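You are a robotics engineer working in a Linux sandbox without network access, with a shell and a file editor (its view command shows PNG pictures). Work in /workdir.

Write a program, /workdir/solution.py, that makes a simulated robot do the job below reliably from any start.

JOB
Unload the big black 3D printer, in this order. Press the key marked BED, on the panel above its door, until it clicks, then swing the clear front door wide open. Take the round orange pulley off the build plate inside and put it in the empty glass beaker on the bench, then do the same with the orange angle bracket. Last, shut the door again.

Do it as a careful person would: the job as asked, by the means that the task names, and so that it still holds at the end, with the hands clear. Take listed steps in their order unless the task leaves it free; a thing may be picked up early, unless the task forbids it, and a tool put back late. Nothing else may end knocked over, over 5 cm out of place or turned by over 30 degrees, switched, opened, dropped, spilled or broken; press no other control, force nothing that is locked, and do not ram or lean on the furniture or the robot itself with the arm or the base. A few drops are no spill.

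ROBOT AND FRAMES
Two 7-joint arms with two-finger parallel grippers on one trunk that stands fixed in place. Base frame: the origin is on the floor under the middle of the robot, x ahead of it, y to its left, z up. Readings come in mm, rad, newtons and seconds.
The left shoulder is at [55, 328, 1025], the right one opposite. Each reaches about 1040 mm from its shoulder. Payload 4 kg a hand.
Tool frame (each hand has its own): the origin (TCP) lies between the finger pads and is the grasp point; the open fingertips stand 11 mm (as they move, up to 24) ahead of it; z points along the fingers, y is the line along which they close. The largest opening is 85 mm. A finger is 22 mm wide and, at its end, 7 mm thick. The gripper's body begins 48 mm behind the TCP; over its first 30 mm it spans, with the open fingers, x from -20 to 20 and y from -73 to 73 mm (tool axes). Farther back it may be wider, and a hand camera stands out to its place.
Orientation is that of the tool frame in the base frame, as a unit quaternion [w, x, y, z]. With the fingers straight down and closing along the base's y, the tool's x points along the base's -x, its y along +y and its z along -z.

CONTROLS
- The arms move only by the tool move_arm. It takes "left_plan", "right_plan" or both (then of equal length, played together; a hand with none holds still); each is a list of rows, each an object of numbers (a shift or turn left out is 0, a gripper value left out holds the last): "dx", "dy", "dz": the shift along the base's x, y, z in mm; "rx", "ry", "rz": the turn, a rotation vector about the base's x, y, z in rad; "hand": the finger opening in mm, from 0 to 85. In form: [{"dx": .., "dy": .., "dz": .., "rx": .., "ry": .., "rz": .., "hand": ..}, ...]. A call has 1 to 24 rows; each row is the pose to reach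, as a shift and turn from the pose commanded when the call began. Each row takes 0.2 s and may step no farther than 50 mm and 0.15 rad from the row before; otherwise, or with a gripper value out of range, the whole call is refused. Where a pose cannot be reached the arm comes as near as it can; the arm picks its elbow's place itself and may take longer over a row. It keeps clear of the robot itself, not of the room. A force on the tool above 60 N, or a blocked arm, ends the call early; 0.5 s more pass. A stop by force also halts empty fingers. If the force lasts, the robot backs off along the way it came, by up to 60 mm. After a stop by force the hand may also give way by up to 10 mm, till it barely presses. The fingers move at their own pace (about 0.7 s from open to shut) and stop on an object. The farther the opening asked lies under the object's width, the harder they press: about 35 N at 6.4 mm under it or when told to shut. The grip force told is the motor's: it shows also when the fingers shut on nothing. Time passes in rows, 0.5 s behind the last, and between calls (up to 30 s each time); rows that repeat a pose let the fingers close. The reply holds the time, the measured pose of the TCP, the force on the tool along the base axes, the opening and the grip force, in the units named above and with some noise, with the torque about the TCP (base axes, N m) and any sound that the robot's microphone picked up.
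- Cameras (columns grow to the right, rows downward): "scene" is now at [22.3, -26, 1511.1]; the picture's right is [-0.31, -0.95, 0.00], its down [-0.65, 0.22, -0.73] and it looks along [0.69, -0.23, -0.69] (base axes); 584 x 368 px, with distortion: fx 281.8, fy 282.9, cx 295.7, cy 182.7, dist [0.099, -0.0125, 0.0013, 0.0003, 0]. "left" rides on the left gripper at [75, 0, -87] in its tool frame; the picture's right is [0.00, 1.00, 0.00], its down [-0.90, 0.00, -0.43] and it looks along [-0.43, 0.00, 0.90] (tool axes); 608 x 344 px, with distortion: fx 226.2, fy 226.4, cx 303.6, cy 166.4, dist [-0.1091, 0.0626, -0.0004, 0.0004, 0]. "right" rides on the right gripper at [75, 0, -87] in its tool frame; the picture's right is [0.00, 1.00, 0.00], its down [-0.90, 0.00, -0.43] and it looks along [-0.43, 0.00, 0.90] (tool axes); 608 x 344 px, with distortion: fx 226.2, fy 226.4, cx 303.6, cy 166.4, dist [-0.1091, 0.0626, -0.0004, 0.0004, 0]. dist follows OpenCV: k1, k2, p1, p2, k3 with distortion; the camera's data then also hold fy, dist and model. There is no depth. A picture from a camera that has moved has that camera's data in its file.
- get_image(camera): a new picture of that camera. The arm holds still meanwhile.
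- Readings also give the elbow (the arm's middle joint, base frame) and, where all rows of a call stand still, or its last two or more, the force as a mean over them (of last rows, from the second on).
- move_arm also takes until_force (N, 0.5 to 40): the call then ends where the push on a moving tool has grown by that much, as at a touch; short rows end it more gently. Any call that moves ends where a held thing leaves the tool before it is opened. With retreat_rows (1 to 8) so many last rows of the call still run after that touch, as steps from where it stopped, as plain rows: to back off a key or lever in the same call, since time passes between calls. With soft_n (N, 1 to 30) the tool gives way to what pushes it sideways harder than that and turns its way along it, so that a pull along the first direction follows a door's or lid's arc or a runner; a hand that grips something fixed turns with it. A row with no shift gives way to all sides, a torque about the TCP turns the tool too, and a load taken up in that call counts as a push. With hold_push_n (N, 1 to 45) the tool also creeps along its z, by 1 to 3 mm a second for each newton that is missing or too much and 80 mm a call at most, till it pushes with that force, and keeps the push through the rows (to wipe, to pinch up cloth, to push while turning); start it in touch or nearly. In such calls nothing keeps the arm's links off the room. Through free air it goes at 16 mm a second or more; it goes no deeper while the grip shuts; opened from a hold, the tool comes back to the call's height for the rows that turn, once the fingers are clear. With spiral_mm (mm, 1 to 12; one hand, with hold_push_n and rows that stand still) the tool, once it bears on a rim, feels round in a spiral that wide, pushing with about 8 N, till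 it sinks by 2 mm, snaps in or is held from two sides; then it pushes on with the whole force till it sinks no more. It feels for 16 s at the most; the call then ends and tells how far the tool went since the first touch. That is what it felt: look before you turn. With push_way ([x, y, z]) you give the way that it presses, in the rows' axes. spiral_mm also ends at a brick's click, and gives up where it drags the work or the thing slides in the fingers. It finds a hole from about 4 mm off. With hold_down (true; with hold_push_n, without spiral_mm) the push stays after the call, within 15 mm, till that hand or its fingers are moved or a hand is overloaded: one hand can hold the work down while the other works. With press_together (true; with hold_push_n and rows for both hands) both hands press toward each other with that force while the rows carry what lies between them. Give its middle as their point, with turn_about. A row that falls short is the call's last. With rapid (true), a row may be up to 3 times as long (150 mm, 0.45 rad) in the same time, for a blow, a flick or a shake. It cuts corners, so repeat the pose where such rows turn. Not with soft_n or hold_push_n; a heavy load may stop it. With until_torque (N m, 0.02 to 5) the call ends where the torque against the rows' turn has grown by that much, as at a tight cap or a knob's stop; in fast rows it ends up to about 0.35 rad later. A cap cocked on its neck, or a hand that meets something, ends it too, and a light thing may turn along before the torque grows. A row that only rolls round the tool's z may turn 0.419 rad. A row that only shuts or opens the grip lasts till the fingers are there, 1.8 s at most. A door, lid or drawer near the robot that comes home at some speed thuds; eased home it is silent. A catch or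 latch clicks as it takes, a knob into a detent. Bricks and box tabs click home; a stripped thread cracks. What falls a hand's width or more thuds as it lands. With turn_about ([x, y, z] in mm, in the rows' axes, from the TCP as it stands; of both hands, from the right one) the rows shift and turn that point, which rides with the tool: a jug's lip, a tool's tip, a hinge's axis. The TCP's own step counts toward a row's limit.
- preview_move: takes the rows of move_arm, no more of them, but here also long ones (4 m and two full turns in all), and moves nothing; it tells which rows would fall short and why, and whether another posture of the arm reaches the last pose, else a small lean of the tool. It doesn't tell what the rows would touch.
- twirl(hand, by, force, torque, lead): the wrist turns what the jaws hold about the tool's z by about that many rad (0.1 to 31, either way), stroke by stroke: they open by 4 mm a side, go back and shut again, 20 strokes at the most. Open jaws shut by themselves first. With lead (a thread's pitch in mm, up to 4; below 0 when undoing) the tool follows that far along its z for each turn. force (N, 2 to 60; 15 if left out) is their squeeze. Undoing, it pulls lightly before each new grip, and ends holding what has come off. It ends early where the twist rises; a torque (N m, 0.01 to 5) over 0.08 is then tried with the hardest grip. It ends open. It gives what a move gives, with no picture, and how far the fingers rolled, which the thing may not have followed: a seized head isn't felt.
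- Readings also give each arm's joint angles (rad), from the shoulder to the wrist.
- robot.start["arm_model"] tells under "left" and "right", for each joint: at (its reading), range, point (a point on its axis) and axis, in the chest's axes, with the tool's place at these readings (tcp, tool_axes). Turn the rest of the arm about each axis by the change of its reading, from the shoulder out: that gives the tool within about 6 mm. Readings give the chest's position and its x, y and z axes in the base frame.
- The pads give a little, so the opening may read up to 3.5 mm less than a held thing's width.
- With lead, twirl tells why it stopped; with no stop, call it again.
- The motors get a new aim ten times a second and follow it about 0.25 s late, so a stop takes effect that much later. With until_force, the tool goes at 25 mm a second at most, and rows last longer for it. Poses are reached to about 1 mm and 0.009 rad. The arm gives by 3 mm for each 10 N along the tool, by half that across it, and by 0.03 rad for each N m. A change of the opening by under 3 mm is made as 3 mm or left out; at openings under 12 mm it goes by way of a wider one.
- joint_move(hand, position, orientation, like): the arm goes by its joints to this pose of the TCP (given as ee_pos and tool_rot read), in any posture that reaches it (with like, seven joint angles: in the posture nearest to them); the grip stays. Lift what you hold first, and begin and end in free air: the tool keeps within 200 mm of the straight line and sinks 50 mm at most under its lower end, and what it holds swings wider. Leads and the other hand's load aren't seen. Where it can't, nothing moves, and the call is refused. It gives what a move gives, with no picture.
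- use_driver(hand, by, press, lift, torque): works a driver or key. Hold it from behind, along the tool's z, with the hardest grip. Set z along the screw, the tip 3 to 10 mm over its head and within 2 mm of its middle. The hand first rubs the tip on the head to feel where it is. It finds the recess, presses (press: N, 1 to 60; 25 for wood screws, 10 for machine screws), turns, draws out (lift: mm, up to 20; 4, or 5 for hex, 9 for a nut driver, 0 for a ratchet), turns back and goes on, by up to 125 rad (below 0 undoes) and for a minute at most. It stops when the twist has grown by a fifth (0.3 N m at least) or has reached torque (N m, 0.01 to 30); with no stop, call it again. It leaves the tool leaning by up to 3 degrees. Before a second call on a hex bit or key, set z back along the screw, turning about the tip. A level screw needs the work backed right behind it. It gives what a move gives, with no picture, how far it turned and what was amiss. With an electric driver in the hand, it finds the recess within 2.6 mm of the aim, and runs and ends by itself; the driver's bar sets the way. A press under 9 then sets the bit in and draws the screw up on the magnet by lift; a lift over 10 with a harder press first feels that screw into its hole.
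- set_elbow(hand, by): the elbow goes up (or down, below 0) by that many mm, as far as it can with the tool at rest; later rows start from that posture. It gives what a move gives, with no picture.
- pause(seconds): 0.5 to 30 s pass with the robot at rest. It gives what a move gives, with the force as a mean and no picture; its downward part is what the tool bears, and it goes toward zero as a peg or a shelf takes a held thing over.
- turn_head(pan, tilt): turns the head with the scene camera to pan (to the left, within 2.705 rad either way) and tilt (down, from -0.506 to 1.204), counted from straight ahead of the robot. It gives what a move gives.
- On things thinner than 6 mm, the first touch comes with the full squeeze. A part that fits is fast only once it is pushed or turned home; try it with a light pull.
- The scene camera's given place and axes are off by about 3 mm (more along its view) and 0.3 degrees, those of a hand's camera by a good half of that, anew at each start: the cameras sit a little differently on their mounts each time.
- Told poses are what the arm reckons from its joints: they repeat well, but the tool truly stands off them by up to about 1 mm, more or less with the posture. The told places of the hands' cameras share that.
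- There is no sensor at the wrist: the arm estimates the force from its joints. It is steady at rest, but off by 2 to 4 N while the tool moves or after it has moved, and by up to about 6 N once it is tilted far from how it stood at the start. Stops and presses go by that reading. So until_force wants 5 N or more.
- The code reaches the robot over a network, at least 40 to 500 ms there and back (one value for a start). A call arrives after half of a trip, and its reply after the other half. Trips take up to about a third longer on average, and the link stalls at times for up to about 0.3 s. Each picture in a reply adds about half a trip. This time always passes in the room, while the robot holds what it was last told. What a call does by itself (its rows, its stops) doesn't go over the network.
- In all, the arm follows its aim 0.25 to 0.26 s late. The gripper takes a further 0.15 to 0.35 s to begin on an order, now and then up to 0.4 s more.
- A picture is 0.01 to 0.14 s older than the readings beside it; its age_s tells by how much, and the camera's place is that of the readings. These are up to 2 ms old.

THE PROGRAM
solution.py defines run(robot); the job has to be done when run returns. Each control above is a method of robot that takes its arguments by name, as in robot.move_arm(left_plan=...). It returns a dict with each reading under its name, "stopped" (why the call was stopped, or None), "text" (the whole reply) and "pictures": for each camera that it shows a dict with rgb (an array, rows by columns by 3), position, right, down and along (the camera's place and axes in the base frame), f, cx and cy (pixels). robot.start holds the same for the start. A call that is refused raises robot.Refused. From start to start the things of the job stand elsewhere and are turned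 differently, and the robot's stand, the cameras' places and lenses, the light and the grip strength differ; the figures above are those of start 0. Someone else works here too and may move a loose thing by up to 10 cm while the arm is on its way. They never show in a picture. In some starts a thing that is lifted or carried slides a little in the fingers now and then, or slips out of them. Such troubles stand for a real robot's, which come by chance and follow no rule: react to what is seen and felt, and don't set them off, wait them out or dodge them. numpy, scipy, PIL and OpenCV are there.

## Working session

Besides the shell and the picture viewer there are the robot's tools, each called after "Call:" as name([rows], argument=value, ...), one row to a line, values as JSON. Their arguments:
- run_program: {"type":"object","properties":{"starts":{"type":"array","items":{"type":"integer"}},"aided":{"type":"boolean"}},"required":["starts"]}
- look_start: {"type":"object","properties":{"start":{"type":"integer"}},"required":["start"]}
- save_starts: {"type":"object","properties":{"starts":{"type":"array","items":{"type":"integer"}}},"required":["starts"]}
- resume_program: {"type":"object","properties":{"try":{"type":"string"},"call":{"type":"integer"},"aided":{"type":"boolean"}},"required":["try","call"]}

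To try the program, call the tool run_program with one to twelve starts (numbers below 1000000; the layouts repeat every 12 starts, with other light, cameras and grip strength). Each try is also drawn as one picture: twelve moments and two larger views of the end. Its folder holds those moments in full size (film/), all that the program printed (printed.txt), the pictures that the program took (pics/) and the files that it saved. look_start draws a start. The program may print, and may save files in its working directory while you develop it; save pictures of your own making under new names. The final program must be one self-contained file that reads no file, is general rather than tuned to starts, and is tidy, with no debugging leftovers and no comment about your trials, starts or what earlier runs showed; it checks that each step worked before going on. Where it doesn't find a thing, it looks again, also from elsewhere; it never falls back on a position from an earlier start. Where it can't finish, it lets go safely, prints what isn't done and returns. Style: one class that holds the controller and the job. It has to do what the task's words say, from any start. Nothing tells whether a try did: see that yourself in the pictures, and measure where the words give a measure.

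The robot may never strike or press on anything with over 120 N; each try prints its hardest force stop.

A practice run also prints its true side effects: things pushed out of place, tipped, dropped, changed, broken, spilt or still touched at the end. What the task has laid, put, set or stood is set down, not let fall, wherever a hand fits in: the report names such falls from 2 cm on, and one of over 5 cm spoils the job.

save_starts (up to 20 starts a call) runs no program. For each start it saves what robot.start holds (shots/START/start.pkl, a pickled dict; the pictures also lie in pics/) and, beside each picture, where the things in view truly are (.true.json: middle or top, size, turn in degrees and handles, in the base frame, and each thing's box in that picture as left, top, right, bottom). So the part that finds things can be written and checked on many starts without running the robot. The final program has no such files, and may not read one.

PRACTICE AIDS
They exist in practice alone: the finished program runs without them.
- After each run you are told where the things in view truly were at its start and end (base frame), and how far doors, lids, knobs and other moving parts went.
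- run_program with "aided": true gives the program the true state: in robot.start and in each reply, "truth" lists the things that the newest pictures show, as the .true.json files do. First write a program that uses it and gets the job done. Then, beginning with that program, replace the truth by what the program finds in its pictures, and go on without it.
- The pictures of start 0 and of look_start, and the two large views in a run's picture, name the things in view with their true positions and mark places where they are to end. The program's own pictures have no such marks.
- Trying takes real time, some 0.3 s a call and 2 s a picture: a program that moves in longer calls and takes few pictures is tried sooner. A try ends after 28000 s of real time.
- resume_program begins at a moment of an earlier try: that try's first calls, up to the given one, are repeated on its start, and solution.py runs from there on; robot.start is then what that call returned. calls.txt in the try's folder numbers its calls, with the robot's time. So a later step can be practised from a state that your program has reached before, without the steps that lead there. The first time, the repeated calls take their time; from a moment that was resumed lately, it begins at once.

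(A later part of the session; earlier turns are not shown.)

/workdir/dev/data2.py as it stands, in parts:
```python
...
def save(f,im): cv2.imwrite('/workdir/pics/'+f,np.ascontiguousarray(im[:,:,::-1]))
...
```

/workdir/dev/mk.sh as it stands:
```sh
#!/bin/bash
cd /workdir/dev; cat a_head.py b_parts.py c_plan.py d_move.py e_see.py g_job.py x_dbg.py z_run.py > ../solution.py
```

Call:
run_program(starts=[156,157,158,159,160,161,162,163,164,165,166,167])

```text
start 156: the program ran to its end; ended at 475 s after 215 calls; force stops 0; side effects: none; picture: runs/047_start156/film.png
truly, at the start (base frame, mm): printer bed key middle [529.0, -367.0, 1213.0], slid to -0.0 (shut 0.0, open 2.0); printer door middle [535.0, -395.0, 1013.0], turned to 0.0 degrees (shut 0.0, open 115.0); printed pulley middle [670.0, -350.0, 924.0], turned -90.0 degrees; lab beaker middle [633.0, -57.0, 857.0], turned 9.0 degrees; printed bracket middle [670.0, -440.0, 931.0], turned -90.0 degrees; printer heat key middle [529.0, -344.0, 1213.0], slid to -0.0 (shut 0.0, open 2.0); printer model key middle [529.0, -321.0, 1213.0], slid to -0.0 (shut 0.0, open 2.0); lamp pouch middle [556.0, 448.0, 823.0], turned -48.0 degrees; fan pouch middle [620.0, 329.0, 836.0], turned -60.0 degrees; dial pouch middle [620.0, 310.0, 822.0], turned -52.0 degrees; beeper pouch middle [616.0, 403.0, 822.0], turned -30.0 degrees; build plate middle [719.0, -394.0, 918.0], turned -90.0 degrees; light sensor pouch middle [599.0, 530.0, 822.0], turned -119.0 degrees; push switch pouch middle [662.0, 448.0, 824.0], turned -34.0 degrees; display hand middle [663.0, 82.0, 983.0], turned -90.0 degrees
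truly, at the end (base frame, mm): printer bed key middle [529.0, -367.0, 1213.0], slid to -0.0 (shut 0.0, open 2.0); printer door middle [535.0, -395.0, 1013.0], turned to -0.0 degrees (shut 0.0, open 115.0); lab beaker middle [633.0, -57.0, 857.0], turned 9.0 degrees
truly, parts that move: printer bed key slides from 0 (shut) to 2 (open) mm: -0 at the start, -0 to 1.7 on the way, -0 at the end; printer door turns from 0 (shut) to 115 (open) degrees: 0 at the start, 0 to 110 on the way, -0 at the end; printer heat key slides from 0 (shut) to 2 (open) mm: -0 at the start, -0 to -0 on the way, -0 at the end; printer model key slides from 0 (shut) to 2 (open) mm: -0 at the start, -0 to -0 on the way, -0 at the end; printer lid turns from 0 (shut) to 100 (open) degrees: -0 at the start, -0 to -0 on the way, -0 at the end; printer gantry slides from -80 (shut) to 120 (open) mm: 120 at the start, 120 to 120 on the way, 120 at the end; printer start key slides from 0 (shut) to 2 (open) mm: -0 at the start, -0 to -0 on the way, -0 at the end; printer stop key slides from 0 (shut) to 2 (open) mm: -0 at the start, -0 to -0 on the way, -0 at the end

start 157: the program ran to its end; ended at 498 s after 232 calls; force stops 0; side effects: none; picture: runs/047_start157/film.png
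truly, at the start (base frame, mm): printer bed key middle [729.0, -17.0, 1213.0], slid to -0.0 (shut 0.0, open 2.0); printer door middle [735.0, -45.0, 1013.0], turned to 0.0 degrees (shut 0.0, open 115.0); printed pulley middle [870.0, 0.0, 924.0], turned -90.0 degrees; lab beaker middle [845.0, 284.0, 857.0], turned -85.0 degrees; printed bracket middle [870.0, -90.0, 931.0], turned -90.0 degrees; laminated sign middle [747.0, -560.0, 1144.0], turned -90.0 degrees; printer stop key middle [729.0, -79.0, 1213.0], slid to -0.0 (shut 0.0, open 2.0)
truly, at the end (base frame, mm): printer bed key middle [729.0, -17.0, 1213.0], slid to -0.0 (shut 0.0, open 2.0); printer door middle [735.0, -45.0, 1013.0], turned to -0.0 degrees (shut 0.0, open 115.0); lab beaker middle [845.0, 284.0, 857.0], turned -85.0 degrees; printed bracket middle [847.0, 281.0, 851.0], turned 153.0 degrees
truly, parts that move: printer bed key slides from 0 (shut) to 2 (open) mm: -0 at the start, -0 to 1.8 on the way, -0 at the end; printer door turns from 0 (shut) to 115 (open) degrees: 0 at the start, 0 to 110.5 on the way, -0 at the end; printer stop key slides from 0 (shut) to 2 (open) mm: -0 at the start, -0 to -0 on the way, -0 at the end; printer start key slides from 0 (shut) to 2 (open) mm: -0 at the start, -0 to -0 on the way, -0 at the end; printer heat key slides from 0 (shut) to 2 (open) mm: -0 at the start, -0 to -0 on the way, -0 at the end; printer model key slides from 0 (shut) to 2 (open) mm: -0 at the start, -0 to -0 on the way, -0 at the end; printer lid turns from 0 (shut) to 100 (open) degrees: -0 at the start, -0 to -0 on the way, -0 at the end; printer gantry slides from -80 (shut) to 120 (open) mm: 120 at the start, 120 to 120 on the way, 120 at the end

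start 158: the program ran to its end; ended at 498 s after 251 calls; force stops 0; side effects: none; picture: runs/047_start158/film.png
truly, at the start (base frame, mm): printer bed key middle [679.0, -67.0, 1213.0], slid to -0.0 (shut 0.0, open 2.0); printer door middle [685.0, -95.0, 1013.0], turned to 0.0 degrees (shut 0.0, open 115.0); printed pulley middle [820.0, -50.0, 924.0], turned -90.0 degrees; lab beaker middle [779.0, 232.0, 857.0], turned -92.0 degrees; printed bracket middle [820.0, -140.0, 931.0], turned -90.0 degrees; printer stop key middle [679.0, -129.0, 1213.0], slid to -0.0 (shut 0.0, open 2.0); printer start key middle [679.0, -105.0, 1213.0], slid to -0.0 (shut 0.0, open 2.0); laminated sign middle [697.0, -610.0, 1144.0], turned -90.0 degrees; printer heat key middle [679.0, -44.0, 1213.0], slid to -0.0 (shut 0.0, open 2.0); printer model key middle [679.0, -21.0, 1213.0], slid to -0.0 (shut 0.0, open 2.0)
truly, at the end (base frame, mm): printer bed key middle [679.0, -67.0, 1213.0], slid to -0.0 (shut 0.0, open 2.0); printer door middle [685.0, -95.0, 1013.0], turned to -0.0 degrees (shut 0.0, open 115.0); lab beaker middle [779.0, 232.0, 857.0], turned -92.0 degrees; printed bracket middle [776.0, 230.0, 851.0], turned -151.0 degrees
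truly, parts that move: printer bed key slides from 0 (shut) to 2 (open) mm: -0 at the start, -0 to 1.5 on the way, -0 at the end; printer door turns from 0 (shut) to 115 (open) degrees: 0 at the start, 0 to 110.3 on the way, -0 at the end; printer stop key slides from 0 (shut) to 2 (open) mm: -0 at the start, -0 to -0 on the way, -0 at the end; printer start key slides from 0 (shut) to 2 (open) mm: -0 at the start, -0 to -0 on the way, -0 at the end; printer heat key slides from 0 (shut) to 2 (open) mm: -0 at the start, -0 to -0 on the way, -0 at the end; printer model key slides from 0 (shut) to 2 (open) mm: -0 at the start, -0 to -0 on the way, -0 at the end; printer lid turns from 0 (shut) to 100 (open) degrees: -0 at the start, -0 to -0 on the way, -0 at the end; printer gantry slides from -80 (shut) to 120 (open) mm: 120 at the start, 120 to 120 on the way, 120 at the end

start 159: the program ran to its end; ended at 609 s after 296 calls; force stops 0; side effects: none; picture: runs/047_start159/film.png
truly, at the start (base frame, mm): printer bed key middle [629.0, -17.0, 1213.0], slid to -0.0 (shut 0.0, open 2.0); printer door middle [635.0, -45.0, 1013.0], turned to 0.0 degrees (shut 0.0, open 115.0); printed pulley middle [770.0, 0.0, 924.0], turned -90.0 degrees; lab beaker middle [752.0, 300.0, 857.0], turned -171.0 degrees; printed bracket middle [770.0, -90.0, 931.0], turned -90.0 degrees; laminated sign middle [647.0, -560.0, 1144.0], turned -90.0 degrees; printer stop key middle [629.0, -79.0, 1213.0], slid to -0.0 (shut 0.0, open 2.0); printer start key middle [629.0, -55.0, 1213.0], slid to -0.0 (shut 0.0, open 2.0); card linkage middle [673.0, -529.0, 1271.0], turned -90.0 degrees; printer model key middle [629.0, 29.0, 1213.0], slid to -0.0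 (shut 0.0, open 2.0); printer heat key middle [629.0, 6.0, 1213.0], slid to -0.0 (shut 0.0, open 2.0); display hand lead middle [670.0, 340.0, 805.0]
truly, at the end (base frame, mm): printer bed key middle [629.0, -17.0, 1213.0], slid to -0.0 (shut 0.0, open 2.0); printer door middle [635.0, -45.0, 1013.0], turned to 0.0 degrees (shut 0.0, open 115.0); lab beaker middle [752.0, 300.0, 857.0], turned -171.0 degrees; printed bracket middle [750.0, 302.0, 851.0], turned 174.0 degrees
truly, parts that move: printer bed key slides from 0 (shut) to 2 (open) mm: -0 at the start, -0 to 1.7 on the way, -0 at the end; printer door turns from 0 (shut) to 115 (open) degrees: 0 at the start, 0 to 110.6 on the way, 0 at the end; printer stop key slides from 0 (shut) to 2 (open) mm: -0 at the start, -0 to -0 on the way, -0 at the end; printer start key slides from 0 (shut) to 2 (open) mm: -0 at the start, -0 to -0 on the way, -0 at the end; printer model key slides from 0 (shut) to 2 (open) mm: -0 at the start, -0 to -0 on the way, -0 at the end; printer heat key slides from 0 (shut) to 2 (open) mm: -0 at the start, -0 to -0 on the way, -0 at the end; printer lid turns from 0 (shut) to 100 (open) degrees: -0 at the start, -0 to -0 on the way, -0 at the end; print head slides from -120 (shut) to 120 (open) mm: 120 at the start, 120 to 120 on the way, 120 at the end

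start 160: the program ran to its end; ended at 542 s after 280 calls; force stops 0; side effects: none; picture: runs/047_start160/film.png
truly, at the start (base frame, mm): printer bed key middle [629.0, -17.0, 1213.0], slid to -0.0 (shut 0.0, open 2.0); printer door middle [635.0, -45.0, 1013.0], turned to 0.0 degrees (shut 0.0, open 115.0); printed pulley middle [770.0, 0.0, 924.0], turned -90.0 degrees; lab beaker middle [736.0, 292.0, 857.0], turned -89.0 degrees; printed bracket middle [770.0, -90.0, 931.0], turned -90.0 degrees; laminated sign middle [647.0, -560.0, 1144.0], turned -90.0 degrees; printer stop key middle [629.0, -79.0, 1213.0], slid to -0.0 (shut 0.0, open 2.0); printer start key middle [629.0, -55.0, 1213.0], slid to -0.0 (shut 0.0, open 2.0); card linkage middle [673.0, -529.0, 1271.0], turned -90.0 degrees; printer model key middle [629.0, 29.0, 1213.0], slid to -0.0 (shut 0.0, open 2.0); printer heat key middle [629.0, 6.0, 1213.0], slid to -0.0 (shut 0.0, open 2.0); display hand lead middle [670.0, 340.0, 805.0]
truly, at the end (base frame, mm): printer bed key middle [629.0, -17.0, 1213.0], slid to -0.0 (shut 0.0, open 2.0); printer door middle [635.0, -45.0, 1013.0], turned to 0.0 degrees (shut 0.0, open 115.0); lab beaker middle [736.0, 292.0, 857.0], turned -89.0 degrees; printed bracket middle [737.0, 288.0, 851.0], turned -155.0 degrees
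truly, parts that move: printer bed key slides from 0 (shut) to 2 (open) mm: -0 at the start, -0 to 1.7 on the way, -0 at the end; printer door turns from 0 (shut) to 115 (open) degrees: 0 at the start, 0 to 110.2 on the way, 0 at the end; printer stop key slides from 0 (shut) to 2 (open) mm: -0 at the start, -0 to -0 on the way, -0 at the end; printer start key slides from 0 (shut) to 2 (open) mm: -0 at the start, -0 to -0 on the way, -0 at the end; printer model key slides from 0 (shut) to 2 (open) mm: -0 at the start, -0 to -0 on the way, -0 at the end; printer heat key slides from 0 (shut) to 2 (open) mm: -0 at the start, -0 to -0 on the way, -0 at the end; printer lid turns from 0 (shut) to 100 (open) degrees: -0 at the start, -0 to -0 on the way, -0 at the end; printer gantry slides from -80 (shut) to 120 (open) mm: 120 at the start, 120 to 120 on the way, 120 at the end

start 161: the program ran to its end; ended at 555 s after 247 calls; force stops 0; side effects: none; picture: runs/047_start161/film.png
truly, at the start (base frame, mm): printer bed key middle [679.0, -67.0, 1213.0], slid to -0.0 (shut 0.0, open 2.0); printer door middle [685.0, -95.0, 1013.0], turned to 0.0 degrees (shut 0.0, open 115.0); printed pulley middle [820.0, -50.0, 924.0], turned -90.0 degrees; lab beaker middle [800.0, 247.0, 857.0], turned -173.0 degrees; printed bracket middle [820.0, -140.0, 931.0], turned -90.0 degrees; printer stop key middle [679.0, -129.0, 1213.0], slid to -0.0 (shut 0.0, open 2.0); printer start key middle [679.0, -105.0, 1213.0], slid to -0.0 (shut 0.0, open 2.0); laminated sign middle [697.0, -610.0, 1144.0], turned -90.0 degrees; printer heat key middle [679.0, -44.0, 1213.0], slid to -0.0 (shut 0.0, open 2.0); printer model key middle [679.0, -21.0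, 1213.0], slid to -0.0 (shut 0.0, open 2.0)
truly, at the end (base frame, mm): printer bed key middle [679.0, -67.0, 1213.0], slid to -0.0 (shut 0.0, open 2.0); printer door middle [685.0, -95.0, 1013.0], turned to 0.0 degrees (shut 0.0, open 115.0); lab beaker middle [800.0, 247.0, 857.0], turned -173.0 degrees; printed bracket middle [799.0, 247.0, 851.0], turned -150.0 degrees
truly, parts that move: printer bed key slides from 0 (shut) to 2 (open) mm: -0 at the start, -0 to 1.7 on the way, -0 at the end; printer door turns from 0 (shut) to 115 (open) degrees: 0 at the start, 0 to 110.3 on the way, 0 at the end; printer stop key slides from 0 (shut) to 2 (open) mm: -0 at the start, -0 to -0 on the way, -0 at the end; printer start key slides from 0 (shut) to 2 (open) mm: -0 at the start, -0 to -0 on the way, -0 at the end; printer heat key slides from 0 (shut) to 2 (open) mm: -0 at the start, -0 to -0 on the way, -0 at the end; printer model key slides from 0 (shut) to 2 (open) mm: -0 at the start, -0 to -0 on the way, -0 at the end; printer lid turns from 0 (shut) to 100 (open) degrees: -0 at the start, -0 to -0 on the way, -0 at the end; printer gantry slides from -80 (shut) to 120 (open) mm: 120 at the start, 120 to 120 on the way, 120 at the end

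start 162: the program ran to its end; ended at 469 s after 256 calls; force stops 0; side effects: none; picture: runs/047_start162/film.png
truly, at the start (base frame, mm): printer bed key middle [633.0, 44.0, 1213.0], slid to -0.0 (shut 0.0, open 2.0); printer door middle [658.0, 28.0, 1013.0], turned to 0.0 degrees (shut 0.0, open 115.0); printed pulley middle [721.0, 156.0, 924.0], turned -45.0 degrees; lab beaker middle [497.0, 333.0, 857.0], turned 34.0 degrees; printed bracket middle [785.0, 92.0, 931.0], turned -45.0 degrees; display hand middle [411.0, 456.0, 983.0], turned -45.0 degrees; display hand lead middle [410.0, 326.0, 805.0]; printer model key middle [601.0, 76.0, 1213.0], slid to -0.0 (shut 0.0, open 2.0); tied lead hank middle [544.0, 453.0, 824.0], turned 15.0 degrees; printer heat key middle [617.0, 60.0, 1213.0], slid to -0.0 (shut 0.0, open 2.0); light string reel middle [332.0, 576.0, 831.0], turned -45.0 degrees; printer stop key middle [677.0, 0.0, 1213.0], slid to -0.0 (shut 0.0, open 2.0); printer start key middle [660.0, 17.0, 1213.0], slid to -0.0 (shut 0.0, open 2.0); dial pouch middle [219.0, 586.0, 822.0], turned -7.0 degrees; fan pouch middle [206.0, 600.0, 836.0], turned -15.0 degrees; tied lead hank middle [553.0, 588.0, 824.0], turned -45.0 degrees
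truly, at the end (base frame, mm): printer bed key middle [633.0, 44.0, 1213.0], slid to -0.0 (shut 0.0, open 2.0); printer door middle [658.0, 28.0, 1013.0], turned to -0.0 degrees (shut 0.0, open 115.0); lab beaker middle [497.0, 332.0, 857.0], turned 34.0 degrees; printed bracket middle [498.0, 332.0, 851.0], turned -110.0 degrees; lamp pouch middle [76.0, 639.0, 823.0], turned -3.0 degrees; light sensor pouch middle [49.0, 728.0, 822.0], turned -74.0 degrees
truly, parts that move: printer bed key slides from 0 (shut) to 2 (open) mm: -0 at the start, -0 to 1.7 on the way, -0 at the end; printer door turns from 0 (shut) to 115 (open) degrees: 0 at the start, 0 to 109.8 on the way, -0 at the end; printer model key slides from 0 (shut) to 2 (open) mm: -0 at the start, -0 to -0 on the way, -0 at the end; printer heat key slides from 0 (shut) to 2 (open) mm: -0 at the start, -0 to -0 on the way, -0 at the end; printer stop key slides from 0 (shut) to 2 (open) mm: -0 at the start, -0 to -0 on the way, -0 at the end; printer start key slides from 0 (shut) to 2 (open) mm: -0 at the start, -0 to -0 on the way, -0 at the end; printer lid turns from 0 (shut) to 100 (open) degrees: -0 at the start, -0 to -0 on the way, -0 at the end; printer gantry slides from -80 (shut) to 120 (open) mm: 120 at the start, 120 to 120 on the way, 120 at the end

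start 163: the program ran to its end; ended at 568 s after 303 calls; force stops 0; side effects: none; picture: runs/047_start163/film.png
truly, at the start (base frame, mm): printer bed key middle [579.0, -67.0, 1213.0], slid to -0.0 (shut 0.0, open 2.0); printer door middle [585.0, -95.0, 1013.0], turned to 0.0 degrees (shut 0.0, open 115.0); printed pulley middle [720.0, -50.0, 924.0], turned -90.0 degrees; lab beaker middle [674.0, 233.0, 857.0], turned 82.0 degrees; printed bracket middle [720.0, -140.0, 931.0], turned -90.0 degrees; printer stop key middle [579.0, -129.0, 1213.0], slid to -0.0 (shut 0.0, open 2.0); printer start key middle [579.0, -105.0, 1213.0], slid to -0.0 (shut 0.0, open 2.0); laminated sign middle [597.0, -610.0, 1144.0], turned -90.0 degrees; printer heat key middle [579.0, -44.0, 1213.0], slid to -0.0 (shut 0.0, open 2.0); printer model key middle [579.0, -21.0, 1213.0], slid to -0.0 (shut 0.0, open 2.0); display hand middle [713.0, 382.0, 983.0], turned -90.0 degrees; display hand lead middle [620.0, 290.0, 805.0]
truly, at the end (base frame, mm): printer bed key middle [579.0, -67.0, 1213.0], slid to -0.0 (shut 0.0, open 2.0); printer door middle [585.0, -95.0, 1013.0], turned to -0.0 degrees (shut 0.0, open 115.0); lab beaker middle [674.0, 233.0, 857.0], turned 82.0 degrees; printed bracket middle [674.0, 233.0, 851.0], turned 146.0 degrees
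truly, parts that move: printer bed key slides from 0 (shut) to 2 (open) mm: -0 at the start, -0 to 1.7 on the way, -0 at the end; printer door turns from 0 (shut) to 115 (open) degrees: 0 at the start, 0 to 109.8 on the way, -0 at the end; printer stop key slides from 0 (shut) to 2 (open) mm: -0 at the start, -0 to -0 on the way, -0 at the end; printer start key slides from 0 (shut) to 2 (open) mm: -0 at the start, -0 to -0 on the way, -0 at the end; printer heat key slides from 0 (shut) to 2 (open) mm: -0 at the start, -0 to -0 on the way, -0 at the end; printer model key slides from 0 (shut) to 2 (open) mm: -0 at the start, -0 to -0 on the way, -0 at the end; printer lid turns from 0 (shut) to 100 (open) degrees: -0 at the start, -0 to -0 on the way, -0 at the end; printer gantry slides from -80 (shut) to 120 (open) mm: 120 at the start, 120 to 120 on the way, 120 at the end

start 164: the program ran to its end; ended at 472 s after 238 calls; force stops 0; side effects: none; picture: runs/047_start164/film.png
truly, at the start (base frame, mm): printer bed key middle [629.0, -17.0, 1213.0], slid to -0.0 (shut 0.0, open 2.0); printer door middle [635.0, -45.0, 1013.0], turned to 0.0 degrees (shut 0.0, open 115.0); printed pulley middle [770.0, 0.0, 924.0], turned -90.0 degrees; lab beaker middle [725.0, 287.0, 857.0], turned 172.0 degrees; printed bracket middle [770.0, -90.0, 931.0], turned -90.0 degrees; laminated sign middle [647.0, -560.0, 1144.0], turned -90.0 degrees; printer stop key middle [629.0, -79.0, 1213.0], slid to -0.0 (shut 0.0, open 2.0); printer start key middle [629.0, -55.0, 1213.0], slid to -0.0 (shut 0.0, open 2.0); printer model key middle [629.0, 29.0, 1213.0], slid to -0.0 (shut 0.0, open 2.0); printer heat key middle [629.0, 6.0, 1213.0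], slid to -0.0 (shut 0.0, open 2.0); display hand lead middle [670.0, 340.0, 805.0]
truly, at the end (base frame, mm): printer bed key middle [629.0, -17.0, 1213.0], slid to -0.0 (shut 0.0, open 2.0); printer door middle [635.0, -45.0, 1013.0], turned to 0.0 degrees (shut 0.0, open 115.0); lab beaker middle [725.0, 287.0, 857.0], turned 172.0 degrees; printed bracket middle [724.0, 288.0, 851.0], turned 156.0 degrees
truly, parts that move: printer bed key slides from 0 (shut) to 2 (open) mm: -0 at the start, -0 to 1.6 on the way, -0 at the end; printer door turns from 0 (shut) to 115 (open) degrees: 0 at the start, 0 to 110.2 on the way, 0 at the end; printer stop key slides from 0 (shut) to 2 (open) mm: -0 at the start, -0 to -0 on the way, -0 at the end; printer start key slides from 0 (shut) to 2 (open) mm: -0 at the start, -0 to -0 on the way, -0 at the end; printer model key slides from 0 (shut) to 2 (open) mm: -0 at the start, -0 to -0 on the way, -0 at the end; printer heat key slides from 0 (shut) to 2 (open) mm: -0 at the start, -0 to -0 on the way, -0 at the end; printer lid turns from 0 (shut) to 100 (open) degrees: -0 at the start, -0 to -0 on the way, -0 at the end; printer gantry slides from -80 (shut) to 120 (open) mm: 120 at the start, 120 to 120 on the way, 120 at the end

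start 165: the program ran to its end; ended at 512 s after 272 calls; force stops 0; side effects: none; picture: runs/047_start165/film.png
truly, at the start (base frame, mm): printer bed key middle [598.0, 150.0, 1213.0], slid to -0.0 (shut 0.0, open 2.0); printer door middle [623.0, 134.0, 1013.0], turned to 0.0 degrees (shut 0.0, open 115.0); printed pulley middle [686.0, 262.0, 924.0], turned -45.0 degrees; lab beaker middle [465.0, 457.0, 857.0], turned -39.0 degrees; printed bracket middle [750.0, 198.0, 931.0], turned -45.0 degrees; printer model key middle [566.0, 182.0, 1213.0], slid to -0.0 (shut 0.0, open 2.0); printer heat key middle [582.0, 166.0, 1213.0], slid to -0.0 (shut 0.0, open 2.0); display hand middle [375.0, 562.0, 983.0], turned -45.0 degrees; display hand lead middle [375.0, 432.0, 805.0]; printer start key middle [625.0, 123.0, 1213.0], slid to -0.0 (shut 0.0, open 2.0); printer stop key middle [642.0, 106.0, 1213.0], slid to -0.0 (shut 0.0, open 2.0); tied lead hank middle [509.0, 559.0, 824.0], turned 15.0 degrees; build plate middle [751.0, 265.0, 918.0], turned -45.0 degrees
truly, at the end (base frame, mm): printer bed key middle [598.0, 150.0, 1213.0], slid to -0.0 (shut 0.0, open 2.0); printer door middle [623.0, 134.0, 1013.0], turned to 0.0 degrees (shut 0.0, open 115.0); printed pulley middle [472.0, 460.0, 824.0], turned 13.0 degrees; lab beaker middle [464.0, 457.0, 857.0], turned -39.0 degrees; printed bracket middle [466.0, 458.0, 851.0], turned -96.0 degrees; fan pouch middle [171.0, 706.0, 836.0], turned -15.0 degrees; lamp pouch middle [41.0, 745.0, 823.0], turned -3.0 degrees; beeper pouch middle [116.0, 756.0, 822.0], turned 15.0 degrees; dial pouch middle [184.0, 693.0, 822.0], turned -7.0 degrees; push switch pouch middle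 [116.0, 820.0, 824.0], turned 11.0 degrees; light sensor pouch middle [14.0, 834.0, 822.0], turned -74.0 degrees; timer pouch middle [233.0, 819.0, 836.0], turned -3.0 degrees; light string reel middle [297.0, 682.0, 831.0], turned -45.0 degrees; display hand middle [375.0, 562.0, 983.0], turned -45.0 degrees; motor pack box middle [134.0, 978.0, 880.0], turned -6.0 degrees
truly, parts that move: printer bed key slides from 0 (shut) to 2 (open) mm: -0 at the start, -0 to 1.5 on the way, -0 at the end; printer door turns from 0 (shut) to 115 (open) degrees: 0 at the start, 0 to 109.9 on the way, 0 at the end; printer model key slides from 0 (shut) to 2 (open) mm: -0 at the start, -0 to -0 on the way, -0 at the end; printer heat key slides from 0 (shut) to 2 (open) mm: -0 at the start, -0 to -0 on the way, -0 at the end; printer start key slides from 0 (shut) to 2 (open) mm: -0 at the start, -0 to -0 on the way, -0 at the end; printer stop key slides from 0 (shut) to 2 (open) mm: -0 at the start, -0 to -0 on the way, -0 at the end; bed carriage slides from 0 (shut) to 267 (open) mm: -0 at the start, -0 to -0 on the way, -0 at the end; printer gantry slides from -80 (shut) to 120 (open) mm: 120 at the start, 120 to 120 on the way, 120 at the end

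start 166: the program ran to its end; ended at 485 s after 270 calls; force stops 0; side effects: none; picture: runs/047_start166/film.png
truly, at the start (base frame, mm): printer bed key middle [598.0, 79.0, 1213.0], slid to -0.0 (shut 0.0, open 2.0); printer door middle [623.0, 64.0, 1013.0], turned to 0.0 degrees (shut 0.0, open 115.0); printed pulley middle [686.0, 191.0, 924.0], turned -45.0 degrees; lab beaker middle [463.0, 375.0, 857.0], turned 81.0 degrees; printed bracket middle [750.0, 127.0, 931.0], turned -45.0 degrees; display hand middle [375.0, 492.0, 983.0], turned -45.0 degrees; printer model key middle [566.0, 112.0, 1213.0], slid to -0.0 (shut 0.0, open 2.0); display hand lead middle [375.0, 361.0, 805.0]; printer heat key middle [582.0, 95.0, 1213.0], slid to -0.0 (shut 0.0, open 2.0); tied lead hank middle [509.0, 488.0, 824.0], turned 15.0 degrees; printer start key middle [625.0, 52.0, 1213.0], slid to -0.0 (shut 0.0, open 2.0); printer stop key middle [642.0, 35.0, 1213.0], slid to -0.0 (shut 0.0, open 2.0); light string reel middle [297.0, 611.0, 831.0], turned -45.0 degrees; tied lead hank middle [518.0, 624.0, 824.0], turned -45.0 degrees
truly, at the end (base frame, mm): printer bed key middle [598.0, 79.0, 1213.0], slid to -0.0 (shut 0.0, open 2.0); printer door middle [623.0, 64.0, 1013.0], turned to -0.0 degrees (shut 0.0, open 115.0); printed pulley middle [459.0, 370.0, 824.0], turned -50.0 degrees; lab beaker middle [463.0, 375.0, 857.0], turned 81.0 degrees; printed bracket middle [465.0, 378.0, 851.0], turned -98.0 degrees; fan pouch middle [171.0, 636.0, 836.0], turned -15.0 degrees; lamp pouch middle [41.0, 675.0, 823.0], turned -3.0 degrees; beeper pouch middle [116.0, 685.0, 822.0], turned 15.0 degrees; push switch pouch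 middle [116.0, 750.0, 824.0], turned 11.0 degrees; dial pouch middle [184.0, 622.0, 822.0], turned -7.0 degrees; light sensor pouch middle [14.0, 763.0, 822.0], turned -74.0 degrees; timer pouch middle [233.0, 748.0, 836.0], turned -3.0 degrees; motor pack box middle [134.0, 907.0, 880.0], turned -6.0 degrees; servo pouch middle [225.0, 762.0, 822.0], turned -15.0 degrees; light string reel middle [297.0, 611.0, 831.0], turned -45.0 degrees; tilt sensor pouch middle [130.0, 866.0, 822.0], turned 3.0 degrees
truly, parts that move: printer bed key slides from 0 (shut) to 2 (open) mm: -0 at the start, -0 to 1.8 on the way, -0 at the end; printer door turns from 0 (shut) to 115 (open) degrees: 0 at the start, 0 to 110 on the way, -0 at the end; printer model key slides from 0 (shut) to 2 (open) mm: -0 at the start, -0 to -0 on the way, -0 at the end; printer heat key slides from 0 (shut) to 2 (open) mm: -0 at the start, -0 to -0 on the way, -0 at the end; printer start key slides from 0 (shut) to 2 (open) mm: -0 at the start, -0 to -0 on the way, -0 at the end; printer stop key slides from 0 (shut) to 2 (open) mm: -0 at the start, -0 to -0 on the way, -0 at the end; printer lid turns from 0 (shut) to 100 (open) degrees: -0 at the start, -0 to -0 on the way, -0 at the end; printer gantry slides from -80 (shut) to 120 (open) mm: 120 at the start, 120 to 120 on the way, 120 at the end

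start 167: the program ran to its end; ended at 394 s after 203 calls; force stops 0; side effects: none; picture: runs/047_start167/film.png
truly, at the start (base frame, mm): printer bed key middle [527.0, 150.0, 1213.0], slid to -0.0 (shut 0.0, open 2.0); printer door middle [552.0, 134.0, 1013.0], turned to 0.0 degrees (shut 0.0, open 115.0); printed pulley middle [615.0, 262.0, 924.0], turned -45.0 degrees; lab beaker middle [400.0, 445.0, 857.0], turned 62.0 degrees; printed bracket middle [679.0, 198.0, 931.0], turned -45.0 degrees; display hand middle [305.0, 562.0, 983.0], turned -45.0 degrees; printer model key middle [495.0, 182.0, 1213.0], slid to -0.0 (shut 0.0, open 2.0); display hand lead middle [304.0, 432.0, 805.0]; printer heat key middle [511.0, 166.0, 1213.0], slid to -0.0 (shut 0.0, open 2.0); tied lead hank middle [438.0, 559.0, 824.0], turned 15.0 degrees; printer start key middle [554.0, 123.0, 1213.0], slid to -0.0 (shut 0.0, open 2.0); light string reel middle [226.0, 682.0, 831.0], turned -45.0 degrees; printer stop key middle [571.0, 106.0, 1213.0], slid to -0.0 (shut 0.0, open 2.0); tied lead hank middle [447.0, 694.0, 824.0], turned -45.0 degrees; build plate middle [681.0, 265.0, 918.0], turned -45.0 degrees; three-d printer middle [741.0, 319.0, 1060.0], turned -45.0 degrees
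truly, at the end (base frame, mm): printer bed key middle [527.0, 150.0, 1213.0], slid to -0.0 (shut 0.0, open 2.0); printer door middle [247.0, 181.0, 1013.0], turned to 110.1 degrees (shut 0.0, open 115.0); printed pulley middle [392.0, 446.0, 824.0], turned -11.0 degrees; lab beaker middle [400.0, 444.0, 857.0], turned 62.0 degrees; printed bracket middle [396.0, 507.0, 827.0], turned -161.0 degrees; printer model key middle [495.0, 182.0, 1213.0], slid to -0.0 (shut 0.0, open 2.0); display hand middle [305.0, 562.0, 983.0], turned -45.0 degrees; display hand lead middle [304.0, 432.0, 805.0]; printer heat key middle [511.0, 166.0, 1213.0], slid to -0.0 (shut 0.0, open 2.0); printer start key middle [554.0, 123.0, 1213.0], slid to -0.0 (shut 0.0, open 2.0); tied lead hank middle [441.0, 562.0, 824.0], turned 17.0 degrees; printer stop key middle [571.0, 106.0, 1213.0], slid to -0.0 (shut 0.0, open 2.0); build plate middle [681.0, 265.0, 918.0], turned -45.0 degrees; black usb cable middle [235.0, 469.0, 679.0]; light string reel middle [226.0, 682.0, 831.0], turned -45.0 degrees
truly, parts that move: printer bed key slides from 0 (shut) to 2 (open) mm: -0 at the start, -0 to 1.6 on the way, -0 at the end; printer door turns from 0 (shut) to 115 (open) degrees: 0 at the start, 0 to 110.1 on the way, 110.1 at the end; printer model key slides from 0 (shut) to 2 (open) mm: -0 at the start, -0 to -0 on the way, -0 at the end; printer heat key slides from 0 (shut) to 2 (open) mm: -0 at the start, -0 to -0 on the way, -0 at the end; printer start key slides from 0 (shut) to 2 (open) mm: -0 at the start, -0 to -0 on the way, -0 at the end; printer stop key slides from 0 (shut) to 2 (open) mm: -0 at the start, -0 to -0 on the way, -0 at the end; printer lid turns from 0 (shut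) to 100 (open) degrees: -0 at the start, -0 to -0 on the way, -0 at the end; printer gantry slides from -80 (shut) to 120 (open) mm: 120 at the start, 120 to 120 on the way, 120 at the end
Stopped, since no arm reaches both the bracket and the beaker. Not done: put the bracket in the beaker, shut the door, draw the arms back.
```

View /workdir/runs/047_start167/film.png

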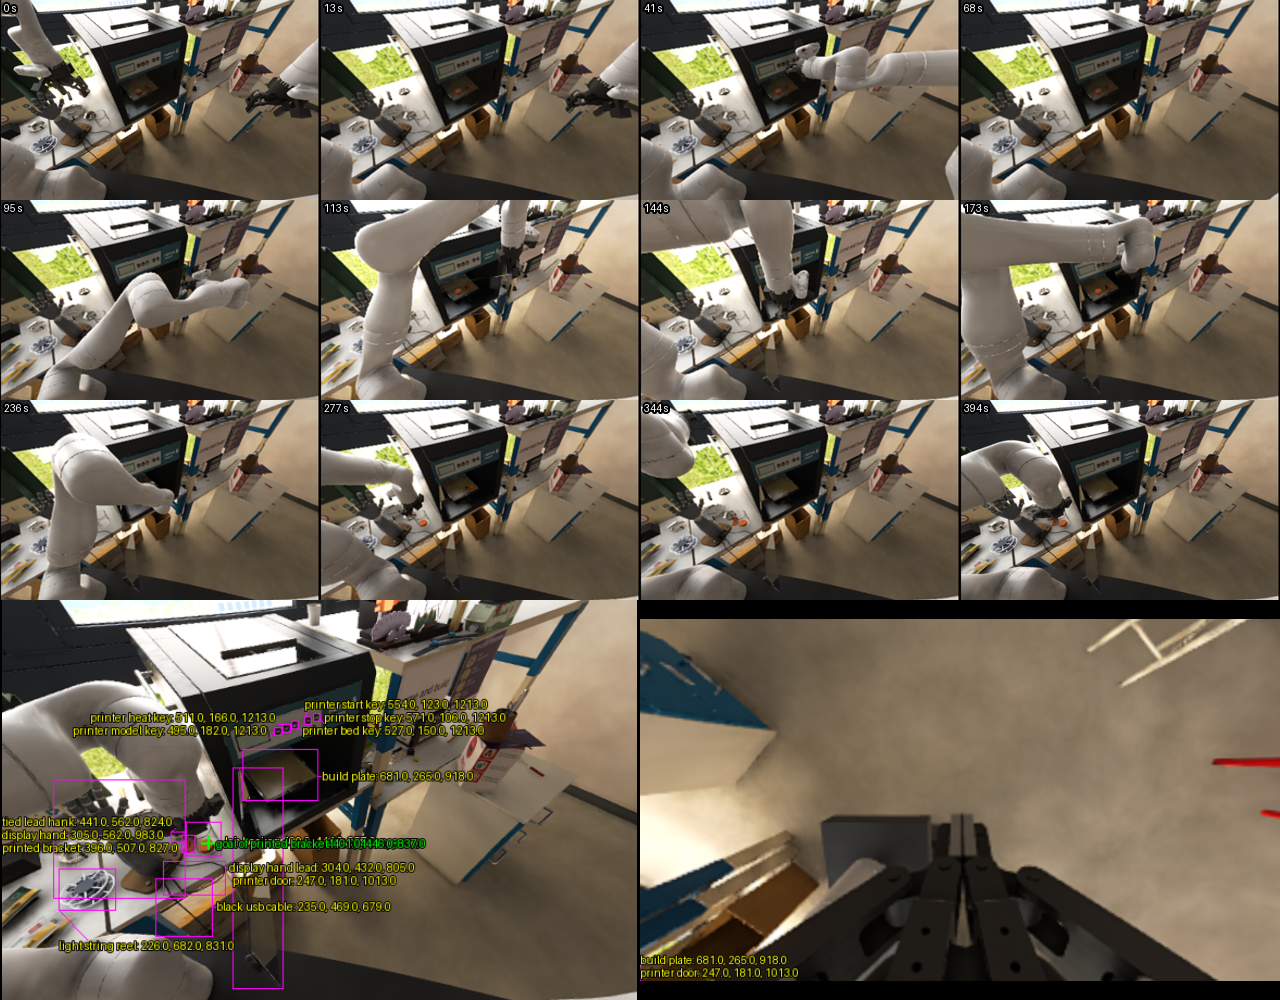

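```bash
cd /workdir/runs/047_start167; ls | head; ls pics | grep png | tail -40 | tr '\n' ' '; tail -75 calls.txt | cut -c1-130
```

```text
calls.txt
film
film.png
pics
printed.txt
solution.py
000_left.png 000_right.png 000_scene.png 001_scene.png 012_right.png 014_right.png 016_right.png 023_right.png 092_left.png 094_left.png 106_left.png 108_left.png 113_left.png 115_left.png 117_left.png 124_left.png 126_left.png 128_left.png 137_left.png 154_left.png 157_left.png 160_left.png 164_left.png 166_left.png 177_left.png 179_left.png 185_left.png 187_left.png 189_left.png 194_left.png 212_left.png 214_left.png 219_left.png 221_left.png 224_left.png 226_left.png 235_left.png 237_left.png 129 271.7 s move_arm
130 273.2 s move_arm
131 273.4 s get_image
132 275.4 s move_arm
133 277.5 s move_arm
134 277.7 s get_image
135 279.7 s move_arm
136 279.9 s get_image
137 283.8 s joint_move
138 285.2 s joint_move
139 287.6 s joint_move
140 288.6 s joint_move
141 291.1 s joint_move
142 292.9 s joint_move
143 295.6 s joint_move
144 297.5 s joint_move
145 298.4 s move_arm
146 298.6 s get_image
147 299.8 s move_arm
148 300.0 s get_image
149 306.6 s move_arm
150 308.8 s joint_move
151 310.0 s joint_move
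152 310.9 s move_arm
153 311.1 s get_image
154 313.4 s move_arm
155 313.5 s get_image
156 315.9 s move_arm
157 316.1 s get_image
158 317.2 s move_arm
159 319.3 s move_arm
160 320.8 s move_arm
161 322.2 s move_arm
162 322.4 s get_image
163 325.1 s move_arm
164 333.5 s joint_move
165 335.4 s joint_move
166 338.0 s joint_move
167 339.9 s joint_move
168 341.6 s joint_move
169 343.8 s move_arm
170 346.6 s joint_move
171 347.8 s joint_move
172 350.1 s joint_move
173 351.3 s joint_move
174 352.6 s joint_move
175 353.8 s joint_move
176 355.4 s joint_move
177 356.3 s move_arm
178 356.5 s get_image
179 357.9 s move_arm
180 358.0 s get_image
181 361.0 s joint_move
182 362.5 s joint_move
183 363.4 s move_arm
184 363.6 s get_image
185 364.8 s move_arm
186 365.0 s get_image
187 367.9 s joint_move
188 368.8 s move_arm
189 368.9 s get_image
190 370.2 s move_arm
191 370.4 s get_image
192 373.5 s joint_move
193 376.4 s joint_move
194 378.3 s joint_move
195 379.3 s joint_move
196 380.4 s joint_move
197 382.2 s joint_move
198 383.1 s move_arm
199 383.3 s get_image
200 384.6 s move_arm
201 384.7 s get_image
202 391.5 s move_arm
203 394.2 s move_arm
```

```bash
cd /workdir/runs/047_start167; python3 -c "
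from PIL import Image
n=['187','189','194','235']
im=Image.new('RGB',(1216,688))
for i,k in enumerate(n): im.paste(Image.open(f'pics/{k}_left.png'),((i%2)*608,(i//2)*344))
im.save('/workdir/dev/m.png')"; ls film; cd /workdir/dev; ./mk.sh; cat sumup.sh
```

```text
00_0s.png
01_13s.png
02_41s.png
03_68s.png
04_95s.png
05_113s.png
06_144s.png
07_173s.png
08_236s.png
09_277s.png
10_344s.png
11_394s.png
#!/bin/bash
for d in /workdir/runs/$1_*; do echo "== $(basename $d) $(cat $d/printed.txt | head -3 | cut -c1-150)"; grep -E 'STOP|STRAY|LOST|NOT HELD|SET BACK|GONE|NO STROKE|BEGIN|REFUSED|no route|TOUCHED|MISSED|HOP|ease|approach . 0\.[0-7]|in hand 0\.[0-7]|rim .* 0\.[0-4][0-9]? (err|$)|thud' $d/log.txt | sed 's/  */ /g' | cut -c1-170 | head -${2:-12}; grep gained $d/log.txt | awk '{printf "%s ",$3}'; grep truth $d/log.txt | tail -1 | cut -d'{' -f2 | sed 's/\.0//g'; echo; done | grep -v '^$'
```

View /workdir/dev/m.png

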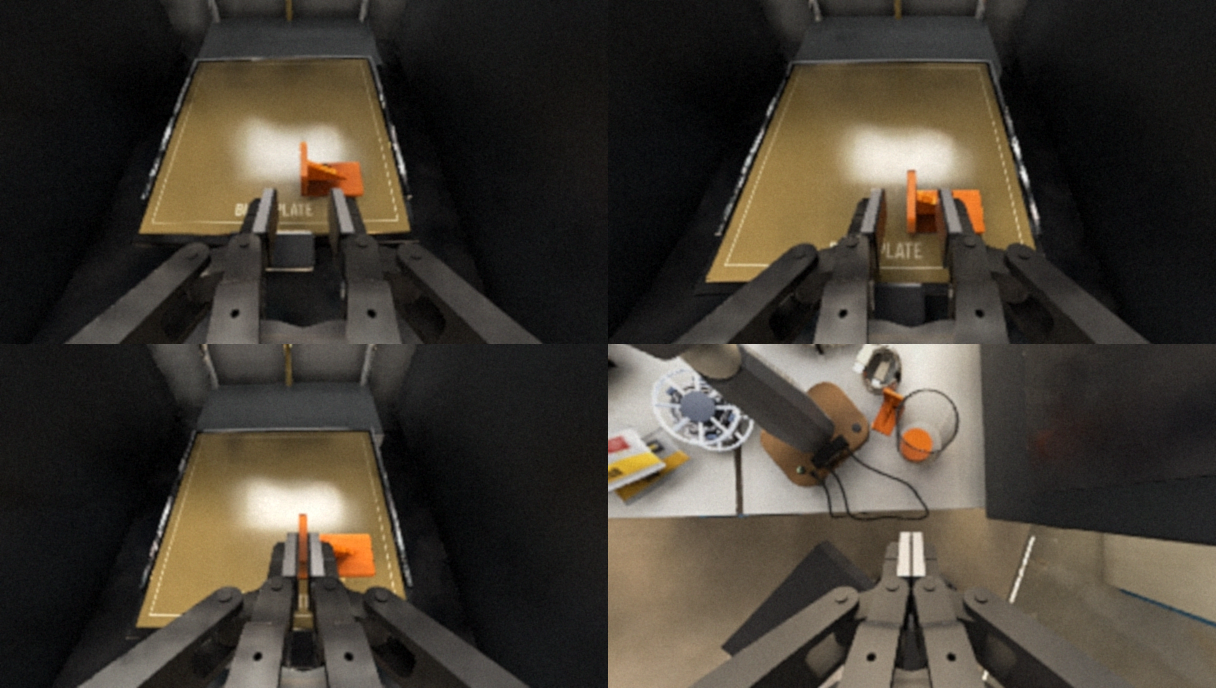

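Call:
run_program(starts=[167], aided=true)

```text
start 167: the program ran to its end; ended at 407 s after 213 calls; force stops 0; side effects: none; picture: runs/048_start167/film.png
truly, at the start (base frame, mm): printer bed key middle [527.0, 150.0, 1213.0], slid to -0.0 (shut 0.0, open 2.0); printer door middle [552.0, 134.0, 1013.0], turned to 0.0 degrees (shut 0.0, open 115.0); printed pulley middle [615.0, 262.0, 924.0], turned -45.0 degrees; lab beaker middle [400.0, 445.0, 857.0], turned 62.0 degrees; printed bracket middle [679.0, 198.0, 931.0], turned -45.0 degrees; display hand middle [305.0, 562.0, 983.0], turned -45.0 degrees; printer model key middle [495.0, 182.0, 1213.0], slid to -0.0 (shut 0.0, open 2.0); display hand lead middle [304.0, 432.0, 805.0]; printer heat key middle [511.0, 166.0, 1213.0], slid to -0.0 (shut 0.0, open 2.0); tied lead hank middle [438.0, 559.0, 824.0], turned 15.0 degrees; printer start key middle [554.0, 123.0, 1213.0], slid to -0.0 (shut 0.0, open 2.0); light string reel middle [226.0, 682.0, 831.0], turned -45.0 degrees; printer stop key middle [571.0, 106.0, 1213.0], slid to -0.0 (shut 0.0, open 2.0); tied lead hank middle [447.0, 694.0, 824.0], turned -45.0 degrees; build plate middle [681.0, 265.0, 918.0], turned -45.0 degrees; three-d printer middle [741.0, 319.0, 1060.0], turned -45.0 degrees
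truly, at the end (base frame, mm): printer bed key middle [527.0, 150.0, 1213.0], slid to -0.0 (shut 0.0, open 2.0); printer door middle [247.0, 181.0, 1013.0], turned to 110.1 degrees (shut 0.0, open 115.0); printed pulley middle [399.0, 443.0, 824.0], turned -35.0 degrees; lab beaker middle [400.0, 445.0, 857.0], turned 62.0 degrees; printed bracket middle [592.0, 140.0, 877.0], turned -25.0 degrees; printer model key middle [495.0, 182.0, 1213.0], slid to -0.0 (shut 0.0, open 2.0); display hand middle [305.0, 562.0, 983.0], turned -45.0 degrees; display hand lead middle [304.0, 432.0, 805.0]; printer heat key middle [511.0, 166.0, 1213.0], slid to -0.0 (shut 0.0, open 2.0); printer start key middle [554.0, 123.0, 1213.0], slid to -0.0 (shut 0.0, open 2.0); tied lead hank middle [438.0, 559.0, 824.0], turned 15.0 degrees; printer stop key middle [571.0, 106.0, 1213.0], slid to -0.0 (shut 0.0, open 2.0); build plate middle [680.0, 265.0, 918.0], turned -45.0 degrees; black usb cable middle [235.0, 469.0, 679.0]; light string reel middle [226.0, 682.0, 831.0], turned -45.0 degrees
truly, parts that move: printer bed key slides from 0 (shut) to 2 (open) mm: -0 at the start, -0 to 1.7 on the way, -0 at the end; printer door turns from 0 (shut) to 115 (open) degrees: 0 at the start, 0 to 110.1 on the way, 110.1 at the end; printer model key slides from 0 (shut) to 2 (open) mm: -0 at the start, -0 to -0 on the way, -0 at the end; printer heat key slides from 0 (shut) to 2 (open) mm: -0 at the start, -0 to -0 on the way, -0 at the end; printer start key slides from 0 (shut) to 2 (open) mm: -0 at the start, -0 to -0 on the way, -0 at the end; printer stop key slides from 0 (shut) to 2 (open) mm: -0 at the start, -0 to -0 on the way, -0 at the end; printer lid turns from 0 (shut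) to 100 (open) degrees: -0 at the start, -0 to -0 on the way, -0 at the end; crab claw turns from 0 (shut) to 35 (open) degrees: 0 at the start, 0 to 0 on the way, 0 at the end
Stopped, since the bracket is not to be seen. Not done: put the bracket in the beaker, shut the door, draw the arms back.
```

```bash
cd /workdir/runs/048_start167; sed 's/  */ /g' log.txt | cut -c1-210 | tail -42
```

```text
[133.2] door left edge 21 25.0 110.0
[138.1] pinched left P[-142.4 -314. 1160.7] F[-1.4 0.8 -0.3] gap 4.7 gf 19.4 stop None
[173.0] beaker (130, 170) [117. 139.05] 1.0 0.72
[189.1] parts [np.float64(0.9959451152970732), np.float64(0.9805997180293538)] {'pulley': (array([ 140.26, -142.19, 914. ]), array([0.26, 0.97, 0. ]), array([0., 0., 1.])), 'bracket': (array([ 141.25, -234.34, 
[189.1] carrier pulley left 25 44 0.16 -2.96 414
[189.1] carrier pulley left 29 44 0.08 -3.04 428
[189.1] carrier pulley left 34 44 0.08 -3.01 390
[189.1] carrier pulley left 40 44 0.83 -3.18 450
[214.9] calibrated left 3 [ 0.33 -0.8 2.49 -0.2 -0.04 0.16] (np.float64(22.3), 66)
[214.9] printer err [1.3 1. ] -0.02
[222.6] approach 0 0.99 [-2.02 -0.8 ] 0.0 None err [ 0.3 0.1 -0. ] tilt 0/0
[225.0] approach 1 0.96 [1.06 0.03] 0.0 None err [ 1.3 0.2 -0. ] tilt 0/0
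[227.7] approach 2 0.99 [-1.24 0.05] 0.0 None err [ 0.1 0.2 -0. ] tilt 0/0
[234.6] felt -3.6 left P[ 126.9 -143. 933.7] F[2.4 1.7 1.4] gap 48.7 gf 0.1 stop stopped in row 14 (left hand): the force on the tool changed by as much as was asked; the 
[237.3] gripped left P[ 126.4 -143.5 934.9] F[0.8 1.2 0.4] gap 42.8 gf 20.4 stop None
[240.3] in hand 0.99 [ 1.98 -0.73 -0.97] [0.4 1.5 0.6] 42.8 err [-1.2 0.9 3. ] tilt 0/1
[267.0] rim [-1.09 0.39] 0.82 0.61 err [0.6 1.1]
[267.0] in hand 1.0 [-1.26 0.41 -2.89] [ 1. 3.3 -0.6] 42.8 err [0.9 0.8 3.1] tilt 28/26
[267.0] place 0 ((60, 0), 10, 1, 8.8) 1
[271.7] rim [-0.44 -0.81] 0.35 1.0 err [0.2 0.3]
[271.7] in hand 1.0 [-0.86 -0.08 1.5 ] [-0.1 4.1 -0.7] 42.8 err [0.1 0.2 1. ] tilt 28/22
[271.7] place 1 ((60, 0), 10, 2, 8.9) 1
[275.5] rim [ 0.09 -0.13] 0.47 0.82 err [0.3 0.2]
[275.5] lowered left P[112.7 137.2 933.7] F[1.3 1.2 1.1] gap 42.8 gf 19.8 stop None
[279.0] gained 0 
[281.3] gained 1428 
[281.3] truth {'d pulley': ([113.0, 138.0, 824.0], 0), 'b beaker': ([115.0, 138.0, 857.0], 0), ' bracket': ([138.0, -234.0, 931.0], 0)}
[297.6] parts [0.83, np.float64(0.9625870560306384)] {'pulley': None, 'bracket': (array([ 139.74, -233.31, 914. ]), array([ 1. , -0.03, 0. ]), array([0., 0., 1.]))}
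[297.6] carrier bracket left 25 5 0.62 0.04 1
[297.6] carrier bracket left 29 5 0.5 0.08 1
[297.6] carrier bracket left 34 5 0.66 -0.19 1
[308.7] approach 0 0.98 [-0.2 -0.09] 1.6 None err [1.5 0.2 0.5] tilt 0/0
[311.1] approach 1 0.98 [-0.9 0.09] 0.5 None err [0.6 0.3 0.5] tilt 0/0
[313.7] approach 2 0.98 [0.01 0.46] -0.2 None err [0.6 0.8 0.5] tilt 0/0
[317.0] gripped left P[ 115. -211.2 955. ] F[0.3 3. 1. ] gap 5.3 gf 18.7 stop None
[320.0] in hand 0.99 [ 1.66 0.42 -2.98] [0.6 3.8 0.3] 4.7 err [-1.8 0.2 3.5] tilt 0/4
[323.1] MOVE STOPPED None left P[ 45.1 -211. 984.8] F[ 3.5 2.5 -0.5] gap 0.0 gf 17.6 stop stopped in row 9 (left hand): the held thing left the tool; the commanded pose is now the 
[350.1] LOST LOAD left [171.2 137.7 989.4]
[366.5] parts [0.83, 0.83] {'pulley': None, 'bracket': None}
[376.5] parts [0.83, 0.83] {'pulley': None, 'bracket': None}
[383.5] parts [0.83, 0.83] {'pulley': None, 'bracket': None}
[397.8] parts [np.float64(0.9991544564290844), 0.83] {'pulley': (array([115.52, 137.96, 810. ]), array([-1. , -0.06, 0. ]), array([0., 0., 1.])), 'bracket': None}
```

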